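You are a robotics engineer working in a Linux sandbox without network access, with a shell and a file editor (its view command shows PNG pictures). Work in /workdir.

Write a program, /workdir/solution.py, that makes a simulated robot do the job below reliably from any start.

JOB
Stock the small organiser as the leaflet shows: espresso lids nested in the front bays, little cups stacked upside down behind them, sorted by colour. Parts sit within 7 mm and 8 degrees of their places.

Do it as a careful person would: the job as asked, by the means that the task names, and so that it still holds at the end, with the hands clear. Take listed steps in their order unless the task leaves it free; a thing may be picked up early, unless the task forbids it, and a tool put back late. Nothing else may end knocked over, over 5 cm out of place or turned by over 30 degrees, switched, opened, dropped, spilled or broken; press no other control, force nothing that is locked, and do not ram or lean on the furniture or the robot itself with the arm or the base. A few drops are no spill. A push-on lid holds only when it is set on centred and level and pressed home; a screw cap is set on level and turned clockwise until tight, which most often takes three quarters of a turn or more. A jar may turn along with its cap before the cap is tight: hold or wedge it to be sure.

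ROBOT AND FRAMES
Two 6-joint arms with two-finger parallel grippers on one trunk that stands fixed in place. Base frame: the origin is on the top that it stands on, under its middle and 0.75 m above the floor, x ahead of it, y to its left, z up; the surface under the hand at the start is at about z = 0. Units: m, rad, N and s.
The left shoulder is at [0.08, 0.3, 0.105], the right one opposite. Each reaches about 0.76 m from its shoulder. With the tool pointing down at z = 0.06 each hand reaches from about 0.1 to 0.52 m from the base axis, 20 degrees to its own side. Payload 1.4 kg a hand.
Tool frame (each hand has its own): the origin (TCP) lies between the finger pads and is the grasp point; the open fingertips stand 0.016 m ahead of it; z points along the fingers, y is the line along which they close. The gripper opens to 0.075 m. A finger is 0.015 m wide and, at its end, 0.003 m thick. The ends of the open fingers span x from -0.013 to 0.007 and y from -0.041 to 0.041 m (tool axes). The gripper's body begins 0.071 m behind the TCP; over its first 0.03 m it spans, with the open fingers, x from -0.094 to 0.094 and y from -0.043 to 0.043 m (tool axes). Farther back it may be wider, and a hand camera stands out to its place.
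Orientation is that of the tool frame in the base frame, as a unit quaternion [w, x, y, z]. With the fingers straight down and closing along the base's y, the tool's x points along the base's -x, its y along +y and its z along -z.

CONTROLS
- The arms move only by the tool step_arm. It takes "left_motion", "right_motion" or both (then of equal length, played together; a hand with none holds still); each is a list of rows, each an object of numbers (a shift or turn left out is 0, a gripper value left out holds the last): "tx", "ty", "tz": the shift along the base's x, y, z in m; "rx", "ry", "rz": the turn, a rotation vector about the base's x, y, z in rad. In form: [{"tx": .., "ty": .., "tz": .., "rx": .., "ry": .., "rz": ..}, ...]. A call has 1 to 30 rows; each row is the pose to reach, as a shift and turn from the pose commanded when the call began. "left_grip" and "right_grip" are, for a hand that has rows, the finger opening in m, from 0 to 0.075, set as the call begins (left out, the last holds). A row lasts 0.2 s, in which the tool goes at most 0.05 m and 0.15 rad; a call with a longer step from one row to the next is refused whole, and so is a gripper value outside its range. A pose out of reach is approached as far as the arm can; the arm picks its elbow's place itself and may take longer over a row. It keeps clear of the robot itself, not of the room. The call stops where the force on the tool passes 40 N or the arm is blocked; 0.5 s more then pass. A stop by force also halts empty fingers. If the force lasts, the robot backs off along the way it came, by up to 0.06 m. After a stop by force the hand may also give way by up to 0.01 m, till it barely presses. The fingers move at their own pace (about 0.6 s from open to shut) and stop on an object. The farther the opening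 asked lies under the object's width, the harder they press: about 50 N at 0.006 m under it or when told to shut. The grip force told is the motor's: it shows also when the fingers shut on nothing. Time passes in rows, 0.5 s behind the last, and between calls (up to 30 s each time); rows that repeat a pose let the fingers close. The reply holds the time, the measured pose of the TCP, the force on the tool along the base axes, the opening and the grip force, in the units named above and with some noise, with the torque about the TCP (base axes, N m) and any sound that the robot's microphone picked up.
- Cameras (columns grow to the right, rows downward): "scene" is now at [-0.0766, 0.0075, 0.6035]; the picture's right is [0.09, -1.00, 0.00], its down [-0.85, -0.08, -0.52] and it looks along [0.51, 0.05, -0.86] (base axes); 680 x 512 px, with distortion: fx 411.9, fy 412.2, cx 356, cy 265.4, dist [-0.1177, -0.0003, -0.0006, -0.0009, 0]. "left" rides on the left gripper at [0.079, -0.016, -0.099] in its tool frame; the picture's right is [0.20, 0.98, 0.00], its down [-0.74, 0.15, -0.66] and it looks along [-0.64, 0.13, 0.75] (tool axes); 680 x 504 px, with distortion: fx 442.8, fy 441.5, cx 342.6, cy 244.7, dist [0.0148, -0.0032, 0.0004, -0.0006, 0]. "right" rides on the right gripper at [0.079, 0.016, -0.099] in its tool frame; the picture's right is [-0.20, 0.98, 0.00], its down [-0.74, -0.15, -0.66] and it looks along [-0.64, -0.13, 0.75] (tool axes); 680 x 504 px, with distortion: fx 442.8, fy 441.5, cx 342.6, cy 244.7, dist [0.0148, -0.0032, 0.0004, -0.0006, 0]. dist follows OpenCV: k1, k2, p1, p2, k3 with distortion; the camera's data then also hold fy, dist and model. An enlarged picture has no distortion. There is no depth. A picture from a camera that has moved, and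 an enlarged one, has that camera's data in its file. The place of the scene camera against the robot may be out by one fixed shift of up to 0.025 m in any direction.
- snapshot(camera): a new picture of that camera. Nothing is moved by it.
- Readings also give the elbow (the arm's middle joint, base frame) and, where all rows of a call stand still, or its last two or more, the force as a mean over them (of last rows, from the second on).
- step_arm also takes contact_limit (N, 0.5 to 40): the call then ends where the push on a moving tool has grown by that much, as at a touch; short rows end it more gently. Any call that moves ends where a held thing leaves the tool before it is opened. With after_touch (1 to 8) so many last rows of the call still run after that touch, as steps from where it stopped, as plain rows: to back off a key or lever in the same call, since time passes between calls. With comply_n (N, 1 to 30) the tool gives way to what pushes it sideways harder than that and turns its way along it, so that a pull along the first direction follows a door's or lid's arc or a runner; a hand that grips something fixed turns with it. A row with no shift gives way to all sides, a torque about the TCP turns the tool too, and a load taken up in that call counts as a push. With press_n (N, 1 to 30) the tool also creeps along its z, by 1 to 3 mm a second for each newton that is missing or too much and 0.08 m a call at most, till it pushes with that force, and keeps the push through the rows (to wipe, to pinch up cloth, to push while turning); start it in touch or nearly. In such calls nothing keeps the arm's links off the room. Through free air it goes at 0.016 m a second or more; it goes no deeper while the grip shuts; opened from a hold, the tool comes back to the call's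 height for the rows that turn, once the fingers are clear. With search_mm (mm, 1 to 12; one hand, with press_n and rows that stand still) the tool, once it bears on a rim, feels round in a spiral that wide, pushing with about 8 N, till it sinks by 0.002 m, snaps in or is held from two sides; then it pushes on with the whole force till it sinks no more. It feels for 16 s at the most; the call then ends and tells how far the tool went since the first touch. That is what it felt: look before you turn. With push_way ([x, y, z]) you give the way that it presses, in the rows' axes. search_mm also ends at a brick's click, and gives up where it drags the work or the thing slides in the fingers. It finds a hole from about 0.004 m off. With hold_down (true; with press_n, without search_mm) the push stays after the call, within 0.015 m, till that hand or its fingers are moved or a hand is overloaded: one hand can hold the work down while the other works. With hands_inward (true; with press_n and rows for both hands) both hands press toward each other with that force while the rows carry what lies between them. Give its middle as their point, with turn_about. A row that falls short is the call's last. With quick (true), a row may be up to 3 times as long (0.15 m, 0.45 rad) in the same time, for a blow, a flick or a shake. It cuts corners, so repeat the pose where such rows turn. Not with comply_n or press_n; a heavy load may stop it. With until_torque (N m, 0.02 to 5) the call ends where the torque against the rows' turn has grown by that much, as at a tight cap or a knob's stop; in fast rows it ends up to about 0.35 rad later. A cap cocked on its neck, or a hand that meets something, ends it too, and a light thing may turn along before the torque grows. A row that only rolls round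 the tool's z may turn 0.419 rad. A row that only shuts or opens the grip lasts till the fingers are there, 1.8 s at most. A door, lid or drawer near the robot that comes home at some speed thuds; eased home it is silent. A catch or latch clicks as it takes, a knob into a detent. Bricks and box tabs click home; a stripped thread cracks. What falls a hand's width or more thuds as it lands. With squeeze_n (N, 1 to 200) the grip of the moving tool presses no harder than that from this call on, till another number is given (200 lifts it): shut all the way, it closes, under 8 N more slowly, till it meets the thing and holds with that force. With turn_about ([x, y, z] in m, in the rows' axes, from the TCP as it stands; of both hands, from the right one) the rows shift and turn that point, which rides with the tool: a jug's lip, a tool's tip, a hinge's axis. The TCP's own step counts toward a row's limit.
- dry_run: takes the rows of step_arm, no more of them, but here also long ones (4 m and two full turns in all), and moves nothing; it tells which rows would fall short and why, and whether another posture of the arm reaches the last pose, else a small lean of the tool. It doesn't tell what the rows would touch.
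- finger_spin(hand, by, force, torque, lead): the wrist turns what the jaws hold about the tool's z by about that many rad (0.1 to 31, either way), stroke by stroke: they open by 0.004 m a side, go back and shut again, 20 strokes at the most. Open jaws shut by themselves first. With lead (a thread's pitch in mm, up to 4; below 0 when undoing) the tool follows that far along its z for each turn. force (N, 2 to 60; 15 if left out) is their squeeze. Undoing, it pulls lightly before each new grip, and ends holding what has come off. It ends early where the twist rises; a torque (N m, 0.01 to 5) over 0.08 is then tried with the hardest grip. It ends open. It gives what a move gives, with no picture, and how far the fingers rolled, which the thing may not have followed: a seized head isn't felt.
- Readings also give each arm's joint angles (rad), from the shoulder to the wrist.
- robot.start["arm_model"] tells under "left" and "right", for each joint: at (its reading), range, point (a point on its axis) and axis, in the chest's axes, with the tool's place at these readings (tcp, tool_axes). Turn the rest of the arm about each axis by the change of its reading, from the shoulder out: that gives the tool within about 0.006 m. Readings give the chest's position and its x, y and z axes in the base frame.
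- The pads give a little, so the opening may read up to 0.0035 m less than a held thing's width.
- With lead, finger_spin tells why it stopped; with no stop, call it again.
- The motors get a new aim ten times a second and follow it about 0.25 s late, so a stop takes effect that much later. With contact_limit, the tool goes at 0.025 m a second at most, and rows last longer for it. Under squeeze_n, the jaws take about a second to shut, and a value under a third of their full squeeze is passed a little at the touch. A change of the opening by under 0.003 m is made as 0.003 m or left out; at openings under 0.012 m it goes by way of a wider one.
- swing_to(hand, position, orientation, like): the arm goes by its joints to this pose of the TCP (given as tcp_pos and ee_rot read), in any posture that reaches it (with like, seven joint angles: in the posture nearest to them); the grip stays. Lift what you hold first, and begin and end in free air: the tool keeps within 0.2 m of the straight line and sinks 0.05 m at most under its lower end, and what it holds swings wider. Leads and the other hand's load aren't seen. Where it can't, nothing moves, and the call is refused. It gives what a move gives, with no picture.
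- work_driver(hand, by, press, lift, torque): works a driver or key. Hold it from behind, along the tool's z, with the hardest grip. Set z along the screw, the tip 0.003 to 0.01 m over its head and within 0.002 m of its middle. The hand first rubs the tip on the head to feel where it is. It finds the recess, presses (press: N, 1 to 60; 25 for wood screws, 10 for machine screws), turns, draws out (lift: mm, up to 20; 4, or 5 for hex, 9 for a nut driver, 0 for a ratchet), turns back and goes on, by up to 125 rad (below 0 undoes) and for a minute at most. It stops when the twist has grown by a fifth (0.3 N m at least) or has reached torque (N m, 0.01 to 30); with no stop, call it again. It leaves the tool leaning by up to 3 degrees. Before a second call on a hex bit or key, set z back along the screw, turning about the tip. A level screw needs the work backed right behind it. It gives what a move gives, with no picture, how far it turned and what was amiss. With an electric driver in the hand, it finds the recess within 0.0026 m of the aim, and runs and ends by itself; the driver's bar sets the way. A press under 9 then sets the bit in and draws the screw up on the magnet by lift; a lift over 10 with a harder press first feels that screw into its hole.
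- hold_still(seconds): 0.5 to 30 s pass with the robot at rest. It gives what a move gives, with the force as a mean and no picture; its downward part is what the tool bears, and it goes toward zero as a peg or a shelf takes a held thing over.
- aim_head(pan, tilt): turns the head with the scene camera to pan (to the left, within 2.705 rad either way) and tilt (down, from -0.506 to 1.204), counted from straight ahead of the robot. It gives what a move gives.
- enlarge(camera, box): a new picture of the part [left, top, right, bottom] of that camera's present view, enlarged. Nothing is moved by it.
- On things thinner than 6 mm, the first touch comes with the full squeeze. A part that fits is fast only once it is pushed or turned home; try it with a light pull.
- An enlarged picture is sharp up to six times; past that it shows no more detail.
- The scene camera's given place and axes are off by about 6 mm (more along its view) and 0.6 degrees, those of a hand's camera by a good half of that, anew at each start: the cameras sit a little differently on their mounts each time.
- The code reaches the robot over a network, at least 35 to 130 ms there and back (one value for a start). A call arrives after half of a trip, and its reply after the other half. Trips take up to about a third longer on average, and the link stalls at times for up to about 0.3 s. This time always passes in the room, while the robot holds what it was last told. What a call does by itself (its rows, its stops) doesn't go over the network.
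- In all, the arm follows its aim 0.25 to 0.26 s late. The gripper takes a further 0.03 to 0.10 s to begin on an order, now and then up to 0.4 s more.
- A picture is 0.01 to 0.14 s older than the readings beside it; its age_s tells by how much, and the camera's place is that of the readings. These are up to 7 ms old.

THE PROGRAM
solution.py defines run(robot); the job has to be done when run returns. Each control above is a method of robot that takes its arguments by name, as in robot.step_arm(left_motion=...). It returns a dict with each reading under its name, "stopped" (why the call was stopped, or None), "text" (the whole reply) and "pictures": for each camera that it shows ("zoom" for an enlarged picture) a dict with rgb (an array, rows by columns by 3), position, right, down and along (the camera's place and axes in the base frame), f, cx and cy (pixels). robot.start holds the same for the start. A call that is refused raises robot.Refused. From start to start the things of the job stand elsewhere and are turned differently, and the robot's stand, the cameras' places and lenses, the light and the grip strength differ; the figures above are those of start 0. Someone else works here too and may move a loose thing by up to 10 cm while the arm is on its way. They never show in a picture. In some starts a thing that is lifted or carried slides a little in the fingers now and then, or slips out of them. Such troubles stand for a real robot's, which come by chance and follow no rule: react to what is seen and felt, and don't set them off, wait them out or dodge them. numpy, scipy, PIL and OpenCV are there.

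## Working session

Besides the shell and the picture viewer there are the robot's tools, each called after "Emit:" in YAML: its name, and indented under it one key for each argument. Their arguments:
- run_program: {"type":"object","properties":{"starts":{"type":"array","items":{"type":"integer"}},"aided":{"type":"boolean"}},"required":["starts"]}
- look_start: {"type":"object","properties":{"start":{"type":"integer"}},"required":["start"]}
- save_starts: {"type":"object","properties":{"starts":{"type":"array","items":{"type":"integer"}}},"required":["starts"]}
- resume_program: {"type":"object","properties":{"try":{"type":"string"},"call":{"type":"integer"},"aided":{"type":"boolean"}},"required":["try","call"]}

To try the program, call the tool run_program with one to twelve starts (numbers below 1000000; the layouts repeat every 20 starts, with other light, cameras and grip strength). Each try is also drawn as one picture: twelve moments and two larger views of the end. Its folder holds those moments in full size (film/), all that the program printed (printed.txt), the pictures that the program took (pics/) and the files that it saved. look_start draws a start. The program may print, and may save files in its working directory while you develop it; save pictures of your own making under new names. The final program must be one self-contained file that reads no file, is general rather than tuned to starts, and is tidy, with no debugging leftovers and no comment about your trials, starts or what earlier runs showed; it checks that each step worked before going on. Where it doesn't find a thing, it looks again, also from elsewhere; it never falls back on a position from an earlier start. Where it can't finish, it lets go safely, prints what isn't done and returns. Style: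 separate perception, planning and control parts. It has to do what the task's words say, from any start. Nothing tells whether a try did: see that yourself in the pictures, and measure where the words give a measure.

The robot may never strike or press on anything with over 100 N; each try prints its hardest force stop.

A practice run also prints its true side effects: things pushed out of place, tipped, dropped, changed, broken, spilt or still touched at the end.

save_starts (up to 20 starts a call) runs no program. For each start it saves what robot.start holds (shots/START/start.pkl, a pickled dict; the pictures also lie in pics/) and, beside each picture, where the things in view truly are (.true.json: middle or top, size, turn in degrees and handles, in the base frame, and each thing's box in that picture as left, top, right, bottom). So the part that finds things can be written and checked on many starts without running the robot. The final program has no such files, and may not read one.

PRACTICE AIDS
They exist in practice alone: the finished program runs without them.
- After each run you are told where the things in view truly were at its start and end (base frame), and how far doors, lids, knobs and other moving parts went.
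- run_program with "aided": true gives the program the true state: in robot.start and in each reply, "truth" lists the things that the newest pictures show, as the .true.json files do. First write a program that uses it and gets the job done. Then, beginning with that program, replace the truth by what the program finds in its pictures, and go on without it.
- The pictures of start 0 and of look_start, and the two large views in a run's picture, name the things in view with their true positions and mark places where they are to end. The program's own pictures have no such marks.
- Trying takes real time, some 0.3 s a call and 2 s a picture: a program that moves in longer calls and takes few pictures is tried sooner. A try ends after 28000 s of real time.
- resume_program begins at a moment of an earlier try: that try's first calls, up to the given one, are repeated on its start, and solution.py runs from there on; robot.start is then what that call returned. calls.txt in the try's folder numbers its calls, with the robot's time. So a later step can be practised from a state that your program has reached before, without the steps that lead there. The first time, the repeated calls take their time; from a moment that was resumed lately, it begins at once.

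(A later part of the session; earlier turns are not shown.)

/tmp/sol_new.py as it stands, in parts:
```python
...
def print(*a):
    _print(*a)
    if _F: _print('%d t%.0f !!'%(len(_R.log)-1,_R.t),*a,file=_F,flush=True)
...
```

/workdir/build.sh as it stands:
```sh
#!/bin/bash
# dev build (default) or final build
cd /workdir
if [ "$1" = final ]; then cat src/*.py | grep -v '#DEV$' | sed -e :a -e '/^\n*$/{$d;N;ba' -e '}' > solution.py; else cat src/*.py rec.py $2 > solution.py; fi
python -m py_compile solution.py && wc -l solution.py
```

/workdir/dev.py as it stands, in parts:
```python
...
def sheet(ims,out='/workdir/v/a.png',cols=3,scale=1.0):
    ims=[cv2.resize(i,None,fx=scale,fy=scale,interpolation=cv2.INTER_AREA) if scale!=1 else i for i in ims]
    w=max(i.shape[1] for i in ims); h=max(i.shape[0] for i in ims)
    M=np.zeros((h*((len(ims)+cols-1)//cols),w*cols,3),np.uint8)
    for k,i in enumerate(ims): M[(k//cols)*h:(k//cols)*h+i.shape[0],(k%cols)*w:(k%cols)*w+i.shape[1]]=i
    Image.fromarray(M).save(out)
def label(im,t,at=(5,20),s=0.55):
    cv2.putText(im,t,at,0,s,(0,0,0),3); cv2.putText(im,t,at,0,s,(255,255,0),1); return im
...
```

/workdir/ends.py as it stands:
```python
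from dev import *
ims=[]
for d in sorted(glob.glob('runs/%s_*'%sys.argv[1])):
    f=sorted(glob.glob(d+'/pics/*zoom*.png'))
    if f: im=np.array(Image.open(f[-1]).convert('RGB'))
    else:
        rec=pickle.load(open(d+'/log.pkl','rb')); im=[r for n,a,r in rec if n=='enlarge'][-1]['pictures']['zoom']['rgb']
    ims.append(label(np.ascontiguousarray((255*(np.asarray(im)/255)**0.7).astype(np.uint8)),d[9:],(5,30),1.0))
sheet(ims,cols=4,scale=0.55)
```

```bash
cd /workdir && export OMP_NUM_THREADS=1 && grep -n '!!\|fallen\|MOVE' runs/031_start110/dev.txt | cut -c1-190 | head -30; ./build.sh final && grep -n 'log(\|DEV\|pickle\|open(' solution.py | grep -v 'np.log' ; awk 'length>120' solution.py | wc -l; python -m pyflakes solution.py 2>&1 | head; diff /tmp/sol_027.py solution.py; cp solution.py /tmp/sol_032.py
```

```text
4:8 t0 fallen s0.84 v1.00 {'merit': 0.78, 'shape': 'lid', 'at': array([265.4, -64.1,  40.5]), 'tilt': 10, 'low': 28}
5:8 t0 fallen s0.84 v1.00 {'merit': 0.78, 'shape': 'lid', 'at': array([265.2, -64.1,  40.7]), 'tilt': 10, 'low': 28}
6:8 t0 fallen s0.34 v1.00 {'merit': 0.28, 'shape': 'cup', 'at': array([241.5, -60.7,  32.7]), 'tilt': 165, 'low': -3}
7:8 t0 fallen s0.41 v1.00 {'merit': np.float32(0.23), 'shape': 'cup', 'at': array([217.6,  -8.3,  44.4]), 'tilt': 60, 'low': 2}
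8:8 t0 fallen s0.14 v1.00 {'merit': np.float32(0.11), 'shape': 'cup', 'at': array([200.2, -23.7,  27.4]), 'tilt': 98, 'low': 1}
9:8 t0 fallen s0.09 v1.00 {'merit': np.float32(-0.0), 'shape': 'cup', 'at': array([168.9,  73.9,  24.8]), 'tilt': 98, 'low': -2}
19:8 t0 MOVE black lid at (0.264, -0.064) right lean 20 yaw 31 -> 31 UP world lean 12 side 5 cost 2.9
44:23 t755 MOVE black lid at (0.264, -0.064) right lean 17 yaw 31 -> 75 [150.  40.] cost 3.0
50:40 t780 fallen s0.68 v1.00 {'merit': 0.68, 'shape': 'lid', 'at': array([151.2,  46.1,   6.7]), 'tilt': 2, 'low': -2}
51:40 t780 fallen s0.65 v1.00 {'merit': 0.65, 'shape': 'lid', 'at': array([151.2,  46.1,   6.6]), 'tilt': 2, 'low': -2}
52:40 t780 fallen s0.63 v1.00 {'merit': 0.63, 'shape': 'lid', 'at': array([151.2,  46. ,   6.8]), 'tilt': 2, 'low': -2}
53:40 t780 fallen s0.63 v1.00 {'merit': 0.63, 'shape': 'lid', 'at': array([151.1,  46. ,   7. ]), 'tilt': 2, 'low': -1}
54:40 t780 fallen s0.32 v1.00 {'merit': 0.32, 'shape': 'cup', 'at': array([129. ,  44.3,  29.7]), 'tilt': 178, 'low': -2}
55:40 t780 fallen s0.23 v1.00 {'merit': 0.23, 'shape': 'lid', 'at': array([151.8,  52.8,   7.1]), 'tilt': 0, 'low': -1}
70:40 t780 MOVE black lid at (0.151, 0.046) right lean 17 yaw 54 -> 5 BAY cost 2.8
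105:67 t832 MOVE white lid at (0.251, 0.249) left lean 17 yaw 43 -> -0 BAY cost 6.2
142:97 t878 MOVE white lid at (0.351, 0.153) left lean 24 yaw -41 -> -0 BAY cost 8.5
180:124 t928 MOVE white lid at (0.354, -0.174) right lean 17 yaw 85 -> 60 [150.  40.] cost 6.3
214:147 t970 MOVE white lid at (0.150, 0.040) right lean 17 yaw 100 -> -0 BAY cost 2.6
2122 solution.py
0
python3.13: No module named pyflakes
760c760
<         """The points where it has changed over a part's width, the likeliest first."""
---
>         """Points that cover where it has changed over a part's width, the likeliest first."""
762,763c762,765
<         peaks = (size >= ndimage.maximum_filter(size, 15)) & (size > 0.045)
<         return self.floor[peaks][np.argsort(-size[peaks])]
---
>         while size.max() > 0.045:
>             spot = self.floor[np.unravel_index(size.argmax(), size.shape)]
>             size[np.linalg.norm(self.floor - spot, axis=2) < 0.045] = 0
>             yield spot
1070c1072
<         for spot in change.spots()[:6]:
---
>         for spot in itertools.islice(change.spots(), 6):
1269a1272
> CAMERA_AT = np.array([79, 0, -99]) * MM         # in the tool frame
1469a1473,1475
>         if site.bay is None:    # nothing should stand between the camera and the part
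>             sight = np.linspace(apply(looks, CAMERA_AT), site.pose[:3, 3] + 10 * MM * UP, 40, axis=1)
>             costs += 2.0 * (self.room.to_known(sight, without) < 0)
1677a1684,1687
>     def feel(self):
>         """Takes new readings, with the arm at rest."""
>         self.step([np.zeros(6)])
> 
1680c1690
<             self.step([np.zeros(6)])
---
>             self.feel()
2011,2013c2021,2028
<         view, part = arm.view(), self.held.part
<         seen = arm.see_held(view, part, self.in_hand)
<         if arm.grip_force <= HANDLING[part.shape].felt[seen is None]:
---
>         part = self.held.part
>         for _ in range(2):    # the fingers open for a part that is given up, so that takes a second opinion
>             view = arm.view()
>             seen = arm.see_held(view, part, self.in_hand)
>             if arm.grip_force > HANDLING[part.shape].felt[seen is None]:
>                 break
>             arm.feel()
>         else:
```

Emit:
run_program:
  starts: [120,122,124,126,128,131,133,135,137,139]

```text
start 120: the program ran to its end; ended at 752 s after 462 calls; force stops 0; side effects: none; picture: runs/032_start120/film.png
truly, at the start (base frame, m): small organiser middle [0.332, 0.025, 0.033], turned -90.0 degrees; little paper cup middle [0.447, -0.138, 0.031], turned -115.0 degrees; little paper cup middle [0.437, 0.283, 0.031], turned -45.0 degrees; little paper cup middle [0.457, 0.183, 0.031], turned -66.0 degrees; little paper cup middle [0.462, -0.26, 0.031], turned 4.0 degrees; espresso lid middle [0.238, -0.161, 0.008], turned -60.0 degrees; espresso lid middle [0.332, -0.23, 0.008], turned 33.0 degrees; espresso lid middle [0.339, 0.283, 0.008], turned 116.0 degrees; espresso lid middle [0.247, 0.19, 0.008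], turned -161.0 degrees; espresso lid middle [0.345, 0.189, 0.008], turned -130.0 degrees; espresso lid middle [0.226, 0.287, 0.008], turned -62.0 degrees; espresso lid middle [0.349, -0.138, 0.008], turned 36.0 degrees; cup lid middle [0.346, 0.387, 0.041], turned 120.0 degrees; cup lid middle [0.346, 0.387, 0.035], turned 30.0 degrees; paper cup middle [0.39, -0.42, 0.065], turned -70.0 degrees; paper cup middle [0.526, 0.388, 0.157], turned 157.0 degrees
truly, at the end (base frame, m): small organiser middle [0.332, 0.025, 0.033], turned -90.0 degrees; little paper cup middle [0.368, 0.072, 0.059], turned -92.0 degrees; little paper cup middle [0.368, 0.072, 0.071], turned -92.0 degrees; little paper cup middle [0.369, -0.023, 0.071], turned -91.0 degrees; little paper cup middle [0.369, -0.023, 0.059], turned 89.0 degrees; espresso lid middle [0.292, -0.026, 0.019], turned -89.0 degrees; espresso lid middle [0.293, -0.026, 0.024], turned -89.0 degrees; espresso lid middle [0.292, -0.025, 0.029], turned -89.0 degrees; espresso lid middle [0.293, -0.025, 0.014], turned -89.0 degrees; espresso lid middle [0.292, 0.073, 0.019], turned -90.0 degrees; espresso lid middle [0.292, 0.072, 0.014], turned -91.0 degrees; espresso lid middle [0.291, 0.072, 0.024], turned -91.0 degrees; teaspoon middle [0.155, -0.5, 0.007], turned -82.0 degrees; sponge middle [0.035, -0.47, 0.016]; mug middle [0.235, -0.595, 0.048], turned -110.0 degrees; cup lid middle [0.265, -0.45, 0.009], turned -60.0 degrees

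start 122: the program ran to its end; ended at 875 s after 516 calls; force stops 0; side effects: none; picture: runs/032_start122/film.png
truly, at the start (base frame, m): small organiser middle [0.332, -0.075, 0.033], turned -90.0 degrees; little paper cup middle [0.45, -0.237, 0.031], turned -112.0 degrees; little paper cup middle [0.437, 0.183, 0.031], turned -45.0 degrees; little paper cup middle [0.442, 0.087, 0.031], turned -65.0 degrees; little paper cup middle [0.451, -0.358, 0.031], turned -2.0 degrees; espresso lid middle [0.24, -0.245, 0.008], turned -48.0 degrees; espresso lid middle [0.334, -0.325, 0.008], turned 16.0 degrees; espresso lid middle [0.339, 0.183, 0.008], turned 116.0 degrees; espresso lid middle [0.247, 0.09, 0.008], turned -161.0 degrees; espresso lid middle [0.345, 0.089, 0.008], turned -130.0 degrees; espresso lid middle [0.222, 0.199, 0.008], turned -29.0 degrees; espresso lid middle [0.349, -0.238, 0.008], turned 36.0 degrees; cup lid middle [0.346, 0.287, 0.041], turned 120.0 degrees; cup lid middle [0.346, 0.287, 0.035], turned 30.0 degrees; cup lid middle [0.346, 0.287, 0.029], turned -60.0 degrees; paper cup middle [0.526, 0.287, 0.157], turned 157.0 degrees
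truly, at the end (base frame, m): small organiser middle [0.331, -0.075, 0.033], turned -90.0 degrees; little paper cup middle [0.368, -0.025, 0.059], turned -91.0 degrees; little paper cup middle [0.368, -0.025, 0.071], turned -91.0 degrees; little paper cup middle [0.369, -0.125, 0.071], turned -91.0 degrees; little paper cup middle [0.369, -0.125, 0.059], turned 89.0 degrees; espresso lid middle [0.291, -0.124, 0.019], turned -90.0 degrees; espresso lid middle [0.291, -0.124, 0.024], turned -89.0 degrees; espresso lid middle [0.29, -0.124, 0.029], turned -90.0 degrees; espresso lid middle [0.291, -0.124, 0.014], turned -88.0 degrees; espresso lid middle [0.293, -0.028, 0.019], turned -90.0 degrees; espresso lid middle [0.293, -0.028, 0.014], turned -90.0 degrees; espresso lid middle [0.293, -0.027, 0.024], turned -90.0 degrees; sponge middle [0.035, -0.57, 0.016]; cup lid middle [0.265, -0.425, 0.009], turned 10.0 degrees; cup lid middle [0.265, -0.55, 0.009], turned -60.0 degrees; teaspoon middle [0.155, -0.6, 0.007], turned -82.0 degrees
Trying again, because the black lid at (0.334, -0.339) is not there.

start 124: the program ran to its end; ended at 836 s after 483 calls; force stops 0; side effects: none; picture: runs/032_start124/film.png
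truly, at the start (base frame, m): small organiser middle [0.358, -0.075, 0.033], turned -91.0 degrees; little paper cup middle [0.447, -0.238, 0.031], turned -115.0 degrees; little paper cup middle [0.437, 0.183, 0.031], turned -45.0 degrees; little paper cup middle [0.442, 0.087, 0.031], turned -65.0 degrees; little paper cup middle [0.432, -0.364, 0.031], turned 21.0 degrees; espresso lid middle [0.237, -0.27, 0.008], turned -42.0 degrees; espresso lid middle [0.332, -0.33, 0.008], turned 33.0 degrees; espresso lid middle [0.339, 0.183, 0.008], turned 116.0 degrees; espresso lid middle [0.247, 0.09, 0.008], turned -161.0 degrees; espresso lid middle [0.345, 0.089, 0.008], turned -130.0 degrees; espresso lid middle [0.233, 0.186, 0.008], turned -42.0 degrees; espresso lid middle [0.349, -0.238, 0.008], turned 36.0 degrees; cup lid middle [0.346, 0.287, 0.041], turned 120.0 degrees; cup lid middle [0.346, 0.287, 0.035], turned 30.0 degrees; paper cup middle [0.526, 0.287, 0.157], turned 157.0 degrees; paper cup middle [0.526, 0.287, 0.173], turned 112.0 degrees
truly, at the end (base frame, m): small organiser middle [0.358, -0.076, 0.033], turned -91.0 degrees; little paper cup middle [0.396, -0.028, 0.059], turned -92.0 degrees; little paper cup middle [0.396, -0.028, 0.071], turned 89.0 degrees; little paper cup middle [0.393, -0.127, 0.071], turned -92.0 degrees; little paper cup middle [0.393, -0.127, 0.059], turned 88.0 degrees; espresso lid middle [0.319, -0.124, 0.014], turned -90.0 degrees; espresso lid middle [0.318, -0.125, 0.024], turned -90.0 degrees; espresso lid middle [0.318, -0.124, 0.029], turned -90.0 degrees; espresso lid middle [0.319, -0.125, 0.019], turned -90.0 degrees; espresso lid middle [0.323, -0.026, 0.019], turned -91.0 degrees; espresso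 lid middle [0.322, -0.026, 0.014], turned -91.0 degrees; espresso lid middle [0.322, -0.026, 0.024], turned -91.0 degrees; sponge middle [0.035, -0.57, 0.016]; teaspoon middle [0.155, -0.6, 0.007], turned -82.0 degrees; cup lid middle [0.265, -0.55, 0.009], turned -60.0 degrees; cup lid middle [0.265, -0.425, 0.009], turned 10.0 degrees

start 126: the program ran to its end; ended at 830 s after 488 calls; force stops 0; side effects: none; picture: runs/032_start126/film.png
truly, at the start (base frame, m): small organiser middle [0.282, -0.075, 0.033], turned -90.0 degrees; little paper cup middle [0.397, -0.238, 0.031], turned -115.0 degrees; little paper cup middle [0.387, 0.183, 0.031], turned -45.0 degrees; little paper cup middle [0.392, 0.087, 0.031], turned -65.0 degrees; little paper cup middle [0.436, -0.346, 0.031], turned 5.0 degrees; espresso lid middle [0.174, -0.273, 0.008], turned -44.0 degrees; espresso lid middle [0.335, -0.345, 0.008], turned 27.0 degrees; espresso lid middle [0.289, 0.183, 0.008], turned 116.0 degrees; espresso lid middle [0.197, 0.09, 0.008], turned -161.0 degrees; espresso lid middle [0.295, 0.089, 0.008], turned -130.0 degrees; espresso lid middle [0.193, 0.191, 0.008], turned -49.0 degrees; espresso lid middle [0.299, -0.238, 0.008], turned 36.0 degrees; cup lid middle [0.296, 0.287, 0.041], turned 120.0 degrees; cup lid middle [0.296, 0.287, 0.035], turned 30.0 degrees; cup lid middle [0.296, 0.287, 0.029], turned -60.0 degrees; cup organiser middle [0.385, 0.358, 0.068], turned -90.0 degrees
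truly, at the end (base frame, m): small organiser middle [0.282, -0.075, 0.033], turned -90.0 degrees; little paper cup middle [0.32, -0.026, 0.059], turned -90.0 degrees; little paper cup middle [0.32, -0.026, 0.071], turned 90.0 degrees; little paper cup middle [0.32, -0.123, 0.071], turned -90.0 degrees; little paper cup middle [0.32, -0.124, 0.059], turned -90.0 degrees; espresso lid middle [0.244, -0.125, 0.029], turned -90.0 degrees; espresso lid middle [0.243, -0.124, 0.019], turned -90.0 degrees; espresso lid middle [0.244, -0.125, 0.024], turned -90.0 degrees; espresso lid middle [0.242, -0.125, 0.014], turned -90.0 degrees; espresso lid middle [0.243, -0.026, 0.019], turned -90.0 degrees; espresso lid middle [0.244, -0.026, 0.014], turned -90.0 degrees; espresso lid middle [0.243, -0.027, 0.024], turned -90.0 degrees; cup lid middle [0.215, -0.425, 0.009], turned 10.0 degrees; cup lid middle [0.215, -0.55, 0.009], turned -60.0 degrees; teaspoon middle [0.105, -0.6, 0.007], turned -82.0 degrees; sponge middle [-0.015, -0.57, 0.016]
Trying again, because the brown cup at (0.452, -0.344) is not there.

start 128: the program ran to its end; ended at 855 s after 501 calls; force stops 0; side effects: none; picture: runs/032_start128/film.png
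truly, at the start (base frame, m): small organiser middle [0.282, 0.025, 0.033], turned -90.0 degrees; little paper cup middle [0.403, -0.143, 0.031], turned -106.0 degrees; little paper cup middle [0.387, 0.283, 0.031], turned -45.0 degrees; little paper cup middle [0.392, 0.187, 0.031], turned -65.0 degrees; little paper cup middle [0.393, -0.245, 0.031], turned -12.0 degrees; espresso lid middle [0.199, -0.139, 0.008], turned -50.0 degrees; espresso lid middle [0.282, -0.23, 0.008], turned 33.0 degrees; espresso lid middle [0.289, 0.283, 0.008], turned 116.0 degrees; espresso lid middle [0.183, 0.191, 0.008], turned -164.0 degrees; espresso lid middle [0.295, 0.189, 0.008], turned -130.0 degrees; espresso lid middle [0.173, 0.297, 0.008], turned -50.0 degrees; espresso lid middle [0.299, -0.138, 0.008], turned 36.0 degrees; paper cup middle [0.34, -0.42, 0.065], turned -70.0 degrees; paper cup middle [0.476, 0.387, 0.173], turned 112.0 degrees; cup lid middle [0.296, 0.387, 0.041], turned 120.0 degrees; cup lid middle [0.215, -0.325, 0.009], turned 10.0 degrees
truly, at the end (base frame, m): small organiser middle [0.282, 0.025, 0.033], turned -90.0 degrees; little paper cup middle [0.318, 0.076, 0.059], turned -91.0 degrees; little paper cup middle [0.318, 0.076, 0.071], turned -91.0 degrees; little paper cup middle [0.318, -0.026, 0.059], turned -89.0 degrees; little paper cup middle [0.318, -0.026, 0.071], turned 91.0 degrees; espresso lid middle [0.244, -0.024, 0.019], turned -89.0 degrees; espresso lid middle [0.244, -0.024, 0.024], turned -89.0 degrees; espresso lid middle [0.244, -0.024, 0.029], turned -89.0 degrees; espresso lid middle [0.244, -0.024, 0.014], turned -90.0 degrees; espresso lid middle [0.242, 0.076, 0.019], turned -89.0 degrees; espresso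 lid middle [0.242, 0.076, 0.024], turned -90.0 degrees; espresso lid middle [0.242, 0.075, 0.014], turned -90.0 degrees; teaspoon middle [0.105, -0.5, 0.007], turned -82.0 degrees; cup lid middle [0.215, -0.45, 0.009], turned -60.0 degrees; mug middle [0.185, -0.595, 0.048], turned -110.0 degrees; sponge middle [-0.015, -0.47, 0.016]

start 131: the program ran to its end; ended at 868 s after 515 calls; force stops 0; side effects: none; picture: runs/032_start131/film.png
truly, at the start (base frame, m): small organiser middle [0.332, 0.025, 0.033], turned -90.0 degrees; little paper cup middle [0.447, -0.138, 0.031], turned -115.0 degrees; little paper cup middle [0.437, 0.283, 0.031], turned -45.0 degrees; little paper cup middle [0.439, 0.181, 0.031], turned -83.0 degrees; little paper cup middle [0.45, -0.237, 0.031], turned 16.0 degrees; espresso lid middle [0.239, -0.187, 0.008], turned -49.0 degrees; espresso lid middle [0.332, -0.23, 0.008], turned 33.0 degrees; espresso lid middle [0.339, 0.283, 0.008], turned 116.0 degrees; espresso lid middle [0.247, 0.19, 0.008], turned -161.0 degrees; espresso lid middle [0.345, 0.189, 0.008], turned -130.0 degrees; espresso lid middle [0.23, 0.286, 0.008], turned -63.0 degrees; espresso lid middle [0.349, -0.138, 0.008], turned 36.0 degrees; cup lid middle [0.346, 0.387, 0.041], turned 120.0 degrees; cup lid middle [0.346, 0.387, 0.035], turned 30.0 degrees; paper cup middle [0.39, -0.42, 0.065], turned -70.0 degrees; paper cup middle [0.526, 0.387, 0.157], turned 157.0 degrees
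truly, at the end (base frame, m): small organiser middle [0.332, 0.025, 0.033], turned -90.0 degrees; little paper cup middle [0.37, 0.075, 0.059], turned -91.0 degrees; little paper cup middle [0.37, 0.075, 0.071], turned -91.0 degrees; little paper cup middle [0.367, -0.026, 0.059], turned -90.0 degrees; little paper cup middle [0.367, -0.026, 0.071], turned 90.0 degrees; espresso lid middle [0.294, -0.025, 0.019], turned -90.0 degrees; espresso lid middle [0.293, -0.024, 0.024], turned -88.0 degrees; espresso lid middle [0.293, -0.024, 0.029], turned -90.0 degrees; espresso lid middle [0.293, -0.024, 0.014], turned -88.0 degrees; espresso lid middle [0.293, 0.074, 0.019], turned -91.0 degrees; espresso lid middle [0.294, 0.074, 0.014], turned -89.0 degrees; espresso lid middle [0.294, 0.074, 0.024], turned -91.0 degrees; teaspoon middle [0.155, -0.5, 0.007], turned -82.0 degrees; sponge middle [0.035, -0.47, 0.016]; mug middle [0.235, -0.595, 0.048], turned -110.0 degrees; cup lid middle [0.265, -0.45, 0.009], turned -60.0 degrees

start 133: the program ran to its end; ended at 836 s after 482 calls; force stops 0; side effects: none; picture: runs/032_start133/film.png
truly, at the start (base frame, m): small organiser middle [0.332, 0.025, 0.033], turned -90.0 degrees; little paper cup middle [0.447, -0.138, 0.031], turned -115.0 degrees; little paper cup middle [0.548, 0.281, 0.031], turned -40.0 degrees; little paper cup middle [0.442, 0.187, 0.031], turned -65.0 degrees; little paper cup middle [0.432, -0.269, 0.031], turned -4.0 degrees; espresso lid middle [0.225, -0.161, 0.008], turned -37.0 degrees; espresso lid middle [0.332, -0.23, 0.008], turned 33.0 degrees; espresso lid middle [0.339, 0.283, 0.008], turned 116.0 degrees; espresso lid middle [0.247, 0.19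, 0.008], turned -161.0 degrees; espresso lid middle [0.345, 0.189, 0.008], turned -130.0 degrees; espresso lid middle [0.225, 0.291, 0.008], turned -60.0 degrees; espresso lid middle [0.349, -0.138, 0.008], turned 36.0 degrees; cup lid middle [0.346, 0.387, 0.041], turned 120.0 degrees; cup lid middle [0.346, 0.387, 0.035], turned 30.0 degrees; paper cup middle [0.39, -0.42, 0.065], turned -70.0 degrees; paper cup middle [0.526, 0.388, 0.157], turned 157.0 degrees
truly, at the end (base frame, m): small organiser middle [0.332, 0.025, 0.033], turned -90.0 degrees; little paper cup middle [0.369, 0.075, 0.059], turned -91.0 degrees; little paper cup middle [0.369, 0.075, 0.071], turned -91.0 degrees; little paper cup middle [0.369, -0.022, 0.071], turned -90.0 degrees; little paper cup middle [0.369, -0.022, 0.059], turned 90.0 degrees; espresso lid middle [0.294, -0.025, 0.024], turned -89.0 degrees; espresso lid middle [0.294, -0.024, 0.019], turned -89.0 degrees; espresso lid middle [0.293, -0.025, 0.029], turned -90.0 degrees; espresso lid middle [0.294, -0.024, 0.014], turned -89.0 degrees; espresso lid middle [0.294, 0.074, 0.019], turned -91.0 degrees; espresso lid middle [0.294, 0.074, 0.014], turned -91.0 degrees; espresso lid middle [0.294, 0.074, 0.024], turned -90.0 degrees; sponge middle [0.035, -0.47, 0.016]; teaspoon middle [0.155, -0.5, 0.007], turned -82.0 degrees; mug middle [0.235, -0.595, 0.048], turned -110.0 degrees; cup lid middle [0.265, -0.45, 0.009], turned -60.0 degrees

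start 135: the program ran to its end; ended at 887 s after 503 calls; force stops 0; side effects: none; picture: runs/032_start135/film.png
truly, at the start (base frame, m): small organiser middle [0.332, 0.025, 0.033], turned -90.0 degrees; little paper cup middle [0.447, -0.138, 0.031], turned -115.0 degrees; little paper cup middle [0.437, 0.283, 0.031], turned -45.0 degrees; little paper cup middle [0.454, 0.18, 0.031], turned -73.0 degrees; little paper cup middle [0.491, -0.258, 0.031], turned 24.0 degrees; espresso lid middle [0.232, -0.184, 0.008], turned -39.0 degrees; espresso lid middle [0.368, -0.26, 0.008], turned 37.0 degrees; espresso lid middle [0.339, 0.283, 0.008], turned 116.0 degrees; espresso lid middle [0.247, 0.19, 0.008], turned -161.0 degrees; espresso lid middle [0.345, 0.189, 0.008], turned -130.0 degrees; espresso lid middle [0.244, 0.285, 0.008], turned -47.0 degrees; espresso lid middle [0.349, -0.138, 0.008], turned 36.0 degrees; cup lid middle [0.346, 0.387, 0.041], turned 120.0 degrees; cup lid middle [0.346, 0.387, 0.035], turned 30.0 degrees; paper cup middle [0.39, -0.42, 0.065], turned -70.0 degrees; paper cup middle [0.526, 0.388, 0.157], turned 157.0 degrees
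truly, at the end (base frame, m): small organiser middle [0.332, 0.025, 0.033], turned -90.0 degrees; little paper cup middle [0.369, 0.074, 0.059], turned -91.0 degrees; little paper cup middle [0.369, 0.074, 0.071], turned -91.0 degrees; little paper cup middle [0.369, -0.022, 0.071], turned -90.0 degrees; little paper cup middle [0.369, -0.022, 0.059], turned 90.0 degrees; espresso lid middle [0.292, -0.024, 0.019], turned -89.0 degrees; espresso lid middle [0.292, -0.024, 0.014], turned -89.0 degrees; espresso lid middle [0.293, -0.023, 0.029], turned -89.0 degrees; espresso lid middle [0.293, -0.023, 0.024], turned -89.0 degrees; espresso lid middle [0.293, 0.074, 0.019], turned -90.0 degrees; espresso lid middle [0.293, 0.074, 0.014], turned -90.0 degrees; espresso lid middle [0.293, 0.074, 0.024], turned -89.0 degrees; sponge middle [0.035, -0.47, 0.016]; teaspoon middle [0.155, -0.5, 0.007], turned -82.0 degrees; mug middle [0.235, -0.595, 0.048], turned -110.0 degrees; cup lid middle [0.265, -0.45, 0.009], turned -60.0 degrees
Trying again, because the black lid at (0.264, 0.185) is not there.

start 137: the program ran to its end; ended at 785 s after 478 calls; force stops 0; side effects: none; picture: runs/032_start137/film.png
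truly, at the start (base frame, m): small organiser middle [0.323, 0.026, 0.033], turned -90.0 degrees; little paper cup middle [0.45, -0.132, 0.031], turned -100.0 degrees; little paper cup middle [0.437, 0.283, 0.031], turned -45.0 degrees; little paper cup middle [0.46, 0.169, 0.031], turned -66.0 degrees; little paper cup middle [0.48, -0.255, 0.031], turned 42.0 degrees; espresso lid middle [0.237, -0.157, 0.008], turned -48.0 degrees; espresso lid middle [0.332, -0.23, 0.008], turned 33.0 degrees; espresso lid middle [0.339, 0.283, 0.008], turned 116.0 degrees; espresso lid middle [0.247, 0.19, 0.008], turned -161.0 degrees; espresso lid middle [0.35, 0.189, 0.008], turned -131.0 degrees; espresso lid middle [0.244, 0.285, 0.008], turned -47.0 degrees; espresso lid middle [0.349, -0.138, 0.008], turned 36.0 degrees; cup lid middle [0.346, 0.387, 0.041], turned 120.0 degrees; cup lid middle [0.346, 0.387, 0.035], turned 30.0 degrees; paper cup middle [0.39, -0.42, 0.065], turned -70.0 degrees; paper cup middle [0.526, 0.388, 0.157], turned 157.0 degrees
truly, at the end (base frame, m): small organiser middle [0.322, 0.025, 0.033], turned -90.0 degrees; little paper cup middle [0.36, 0.072, 0.059], turned -92.0 degrees; little paper cup middle [0.36, 0.072, 0.071], turned -91.0 degrees; little paper cup middle [0.358, -0.021, 0.071], turned -90.0 degrees; little paper cup middle [0.358, -0.021, 0.059], turned 90.0 degrees; espresso lid middle [0.284, -0.024, 0.019], turned -91.0 degrees; espresso lid middle [0.284, -0.023, 0.024], turned -90.0 degrees; espresso lid middle [0.284, -0.023, 0.029], turned -90.0 degrees; espresso lid middle [0.284, -0.024, 0.014], turned -91.0 degrees; espresso lid middle [0.284, 0.074, 0.019], turned -91.0 degrees; espresso lid middle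 [0.284, 0.074, 0.014], turned -91.0 degrees; espresso lid middle [0.285, 0.075, 0.024], turned -90.0 degrees; teaspoon middle [0.155, -0.5, 0.007], turned -82.0 degrees; sponge middle [0.035, -0.47, 0.016]; cup lid middle [0.265, -0.45, 0.009], turned -60.0 degrees; mug middle [0.235, -0.595, 0.048], turned -110.0 degrees

start 139: the program ran to its end; ended at 923 s after 557 calls; force stops 0; side effects: none; picture: runs/032_start139/film.png
truly, at the start (base frame, m): small organiser middle [0.332, 0.025, 0.033], turned -90.0 degrees; little paper cup middle [0.447, -0.138, 0.031], turned -115.0 degrees; little paper cup middle [0.437, 0.283, 0.031], turned -45.0 degrees; little paper cup middle [0.442, 0.187, 0.031], turned -65.0 degrees; little paper cup middle [0.476, -0.254, 0.031], turned 27.0 degrees; espresso lid middle [0.223, -0.156, 0.008], turned -55.0 degrees; espresso lid middle [0.32, -0.228, 0.008], turned 1.0 degrees; espresso lid middle [0.339, 0.283, 0.008], turned 116.0 degrees; espresso lid middle [0.246, 0.189, 0.008], turned -160.0 degrees; espresso lid middle [0.345, 0.189, 0.008], turned -130.0 degrees; espresso lid middle [0.244, 0.285, 0.008], turned -47.0 degrees; espresso lid middle [0.349, -0.138, 0.008], turned 36.0 degrees; cup lid middle [0.346, 0.387, 0.041], turned 120.0 degrees; cup lid middle [0.346, 0.387, 0.035], turned 30.0 degrees; paper cup middle [0.39, -0.42, 0.065], turned -70.0 degrees; paper cup middle [0.526, 0.388, 0.157], turned 157.0 degrees
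truly, at the end (base frame, m): small organiser middle [0.332, 0.025, 0.033], turned -90.0 degrees; little paper cup middle [0.369, 0.075, 0.059], turned -91.0 degrees; little paper cup middle [0.369, 0.075, 0.071], turned -91.0 degrees; little paper cup middle [0.369, -0.023, 0.071], turned -90.0 degrees; little paper cup middle [0.369, -0.023, 0.059], turned 90.0 degrees; espresso lid middle [0.293, -0.024, 0.014], turned -90.0 degrees; espresso lid middle [0.294, -0.024, 0.024], turned -90.0 degrees; espresso lid middle [0.294, -0.024, 0.029], turned -88.0 degrees; espresso lid middle [0.293, -0.024, 0.019], turned -90.0 degrees; espresso lid middle [0.294, 0.074, 0.014], turned -90.0 degrees; espresso lid middle [0.293, 0.075, 0.024], turned -91.0 degrees; espresso lid middle [0.293, 0.074, 0.019], turned -90.0 degrees; teaspoon middle [0.155, -0.5, 0.007], turned -82.0 degrees; sponge middle [0.035, -0.47, 0.016]; mug middle [0.235, -0.595, 0.048], turned -110.0 degrees; cup lid middle [0.265, -0.45, 0.009], turned -60.0 degrees
Trying again, because the white lid at (0.130, -0.020) is not there.
```

```bash
cd /workdir && export OMP_NUM_THREADS=1 && python ends.py 032 && cmp solution.py runs/032_start120/solution.py && cmp solution.py /tmp/sol_032.py && echo same; for d in runs/032_*; do echo "$d: $(cat $d/printed.txt | tr '\n' '|')"; done; ls runs/032_start122; cat picsheet.py | head -20
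```

```text
same
runs/032_start120: 
runs/032_start122: Trying again, because the black lid at (0.334, -0.339) is not there.|
runs/032_start124: 
runs/032_start126: Trying again, because the brown cup at (0.452, -0.344) is not there.|
runs/032_start128: 
runs/032_start131: 
runs/032_start133: 
runs/032_start135: Trying again, because the black lid at (0.264, 0.185) is not there.|
runs/032_start137: 
runs/032_start139: Trying again, because the white lid at (0.130, -0.020) is not there.|
calls.txt
film
film.png
pics
printed.txt
solution.py
from dev import *
d=sys.argv[1]; a,b=int(sys.argv[2]),int(sys.argv[3]); sc=float(sys.argv[4]) if len(sys.argv)>4 else 0.4
fs=[f for f in sorted(glob.glob(f'runs/{d}/pics/*.png')) if a<=int(os.path.basename(f).split('_')[0])<=b]
ims=[label(np.ascontiguousarray((255*(np.array(Image.open(f).convert('RGB'))/255)**0.7).astype(np.uint8)),os.path.basename(f)[:-4],(5,35),1.2) for f in fs]
print(len(ims)); sheet(ims,cols=int(1650/(680*sc)),scale=sc)
```

View /workdir/v/a.png

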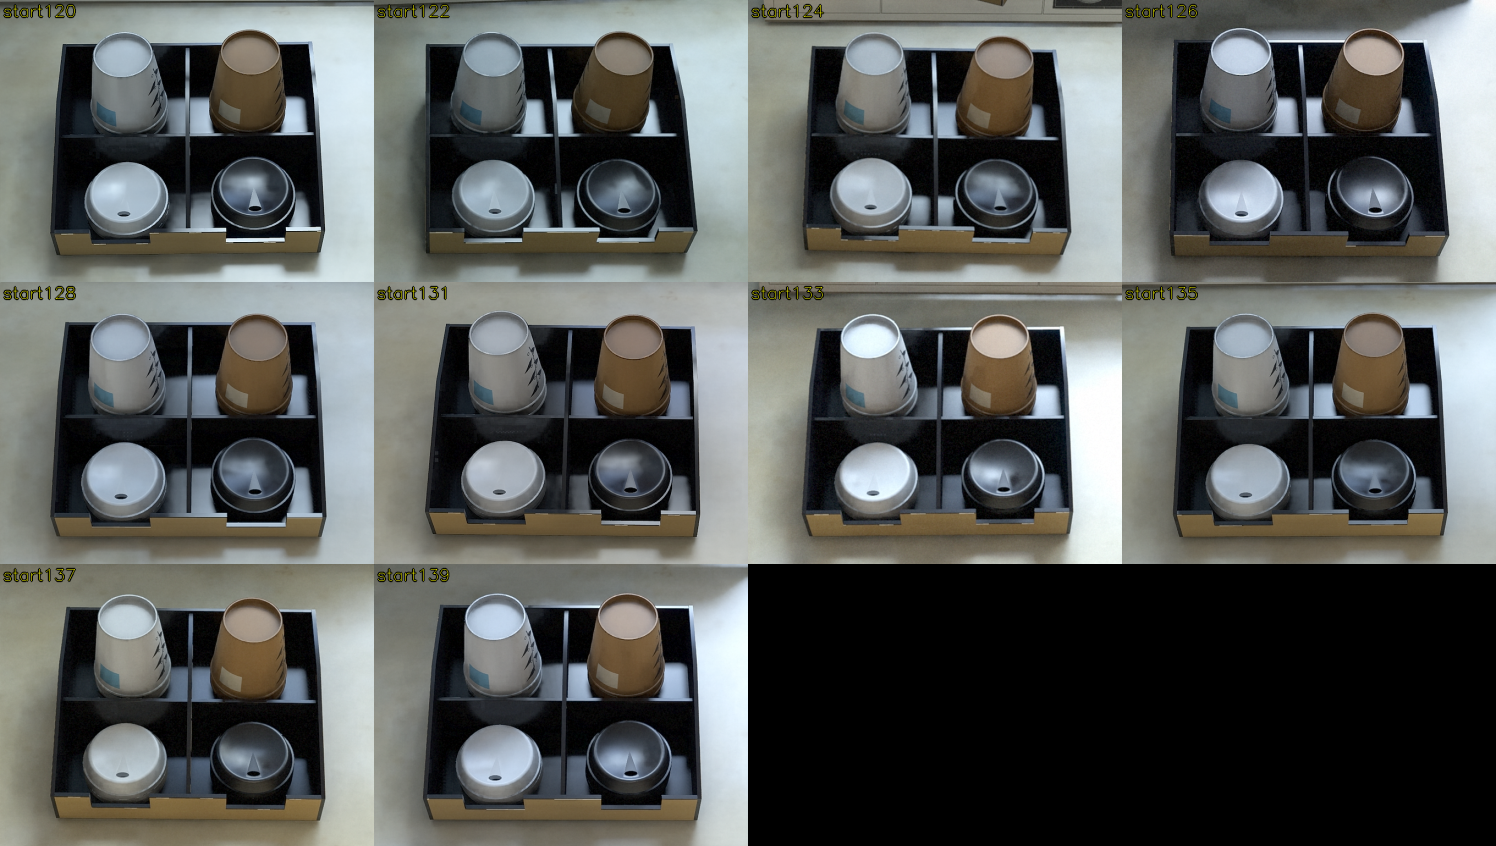

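```bash
cd /workdir && export OMP_NUM_THREADS=1 && cat > t73.py <<'E'
from dev import *
ims=[]
for s in (122,126,135,139):
    fs=sorted(glob.glob(f'runs/032_start{s}/pics/*.png')); kind=[os.path.basename(f)[:-4].split('_')[1] for f in fs]
    hand=[k in('left','right') for k in kind]
    for i in range(4,len(fs)-1):
        if hand[i] and not hand[i-1] and not hand[i+1]:
            b=max(j for j in range(i) if kind[j]=='scene'); n=min(j for j in range(i,len(fs)) if kind[j]=='scene')
            for j in (b,i,n): ims.append(label(np.ascontiguousarray((255*(np.array(Image.open(fs[j]).convert('RGB'))/255)**0.7).astype(np.uint8)),f'{s} '+os.path.basename(fs[j])[:-4],(5,30),0.9))
sheet(ims,cols=3,scale=0.7)
E
python t73.py
```

```text
(no output)
```

View /workdir/v/a.png

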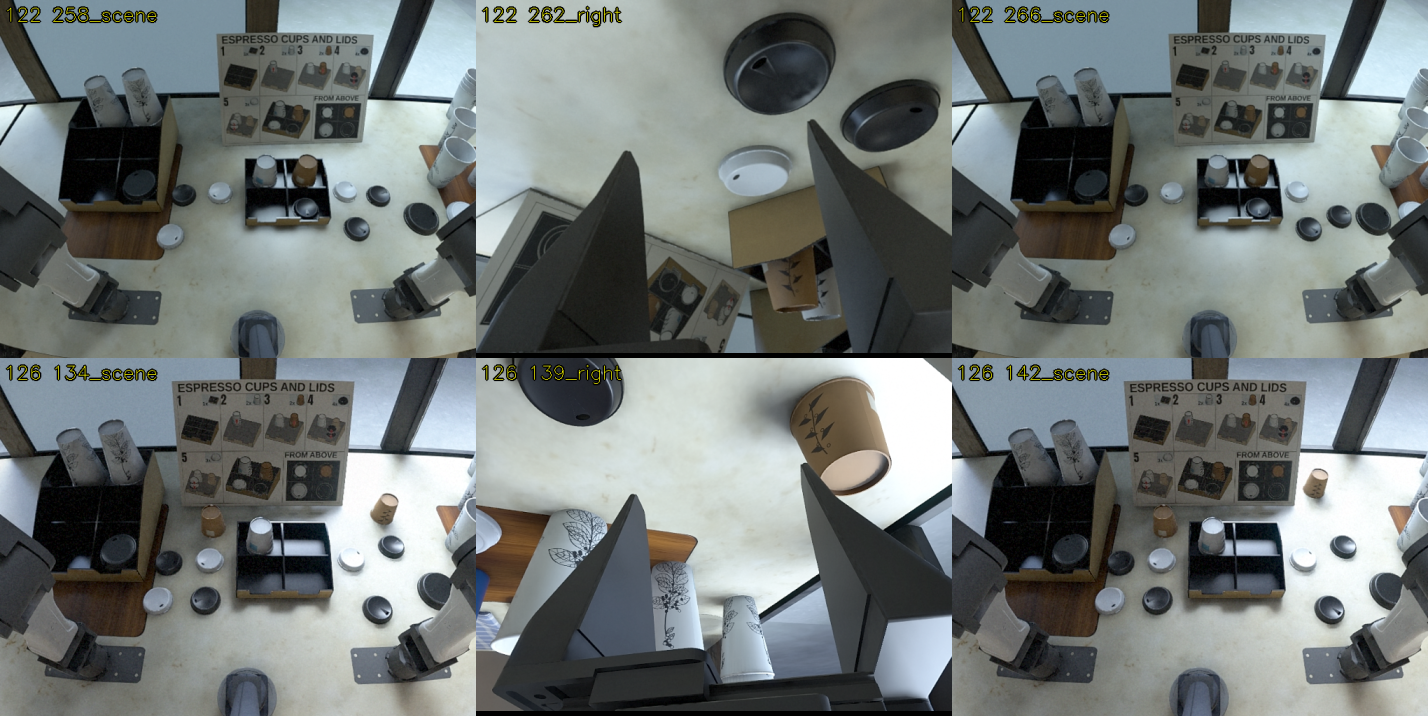

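```bash
cd /workdir && export OMP_NUM_THREADS=1 && cat > t73.py <<'E'
from dev import *
ims=[]
for s in (135,139):
    fs=sorted(glob.glob(f'runs/032_start{s}/pics/*.png')); kind=[os.path.basename(f)[:-4].split('_')[1] for f in fs]
    groups=[(k,[i for i,_ in g]) for k,g in itertools.groupby(enumerate(kind),key=lambda x:x[1] in('left','right'))]
    print(s,[len(g) for k,g in groups if k])
    for k,g in groups:
        if k and len(g)==2 and g[0]>60*0+int(len(fs)*0.2):
            b=max(j for j in range(g[0]) if kind[j]=='scene'); n=min(j for j in range(g[0],len(fs)) if kind[j]=='scene')
            for j in (b,*g,n): ims.append(label(np.ascontiguousarray((255*(np.array(Image.open(fs[j]).convert('RGB'))/255)**0.7).astype(np.uint8)),f'{s} '+os.path.basename(fs[j])[:-4],(5,30),0.9))
sheet(ims,cols=4,scale=0.65)
E
python t73.py
```

```text
135 [2, 2, 2, 6, 4, 6, 6, 6, 2, 4, 6, 4, 6, 4, 6, 4, 6, 6, 6, 5, 6]
139 [2, 2, 2, 6, 4, 6, 6, 6, 4, 6, 4, 6, 4, 6, 4, 6, 4, 6, 4, 2, 4, 6, 4, 6]
```

View /workdir/v/a.png

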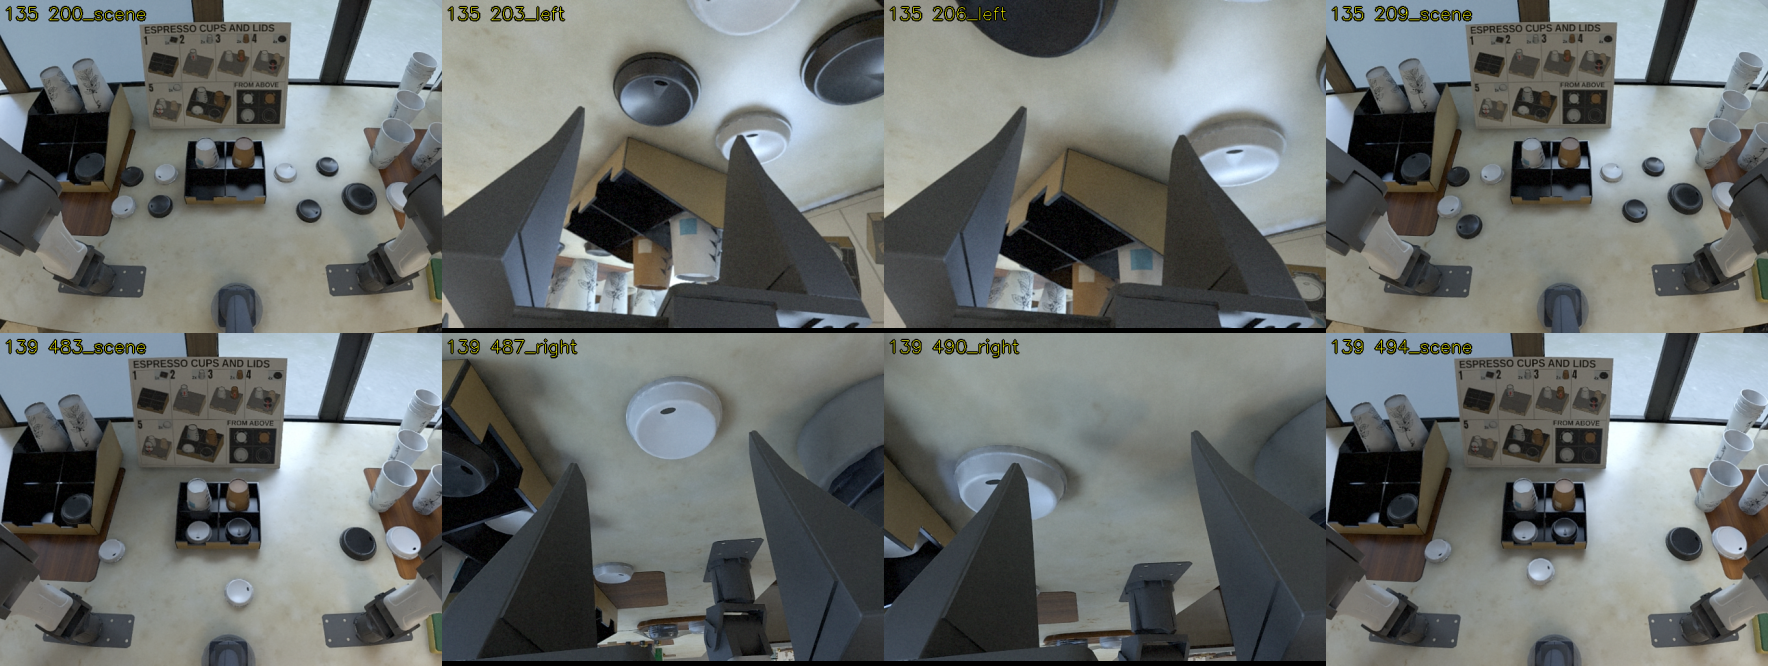

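```bash
cd /workdir && cmp solution.py runs/032_start139/solution.py && echo "identical to the tested file"; grep -n '^import\|^from' solution.py; grep -nic 'truth\|pickle\|#DEV\|TODO' solution.py; grep -n '\bopen(\|\.load(\|\.save(' solution.py; grep -n 'print(' solution.py; grep -n '^# [A-Z]' solution.py | head -20
```

```text
identical to the tested file
7:import itertools
8:from dataclasses import dataclass
10:import cv2
11:import numpy as np
12:from scipy import ndimage
13:from scipy.spatial.transform import Rotation
0
1855:                print(f"Trying again, because {trouble}.")
1895:                print(f"Setting down again, because {trouble}.")
1904:                print(f"Not done: {bay.count - placed} of the {bay} not in place.")
1922:            print(f"The {part} does not sit well.")
1964:                print(f"Drawing back again, because {trouble}.")
22:# Poses (4 x 4 matrices)
93:# Shapes of the things (each has its origin in the middle of its foot)
326:# The marks by which a part's turn is told: the lid's sip hole, and the cup's print
363:# Perception: pictures, and outlines fitted to their edges
553:# Perception: colours and marks of the parts
666:# Perception: the whole table in the scene camera
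1121:# Planning: the arm's kinematics, and how far its readings are out
1263:# Planning: room for the gripper, grasps and routes
1629:# Control: one arm with its gripper and camera
1821:# The job
```

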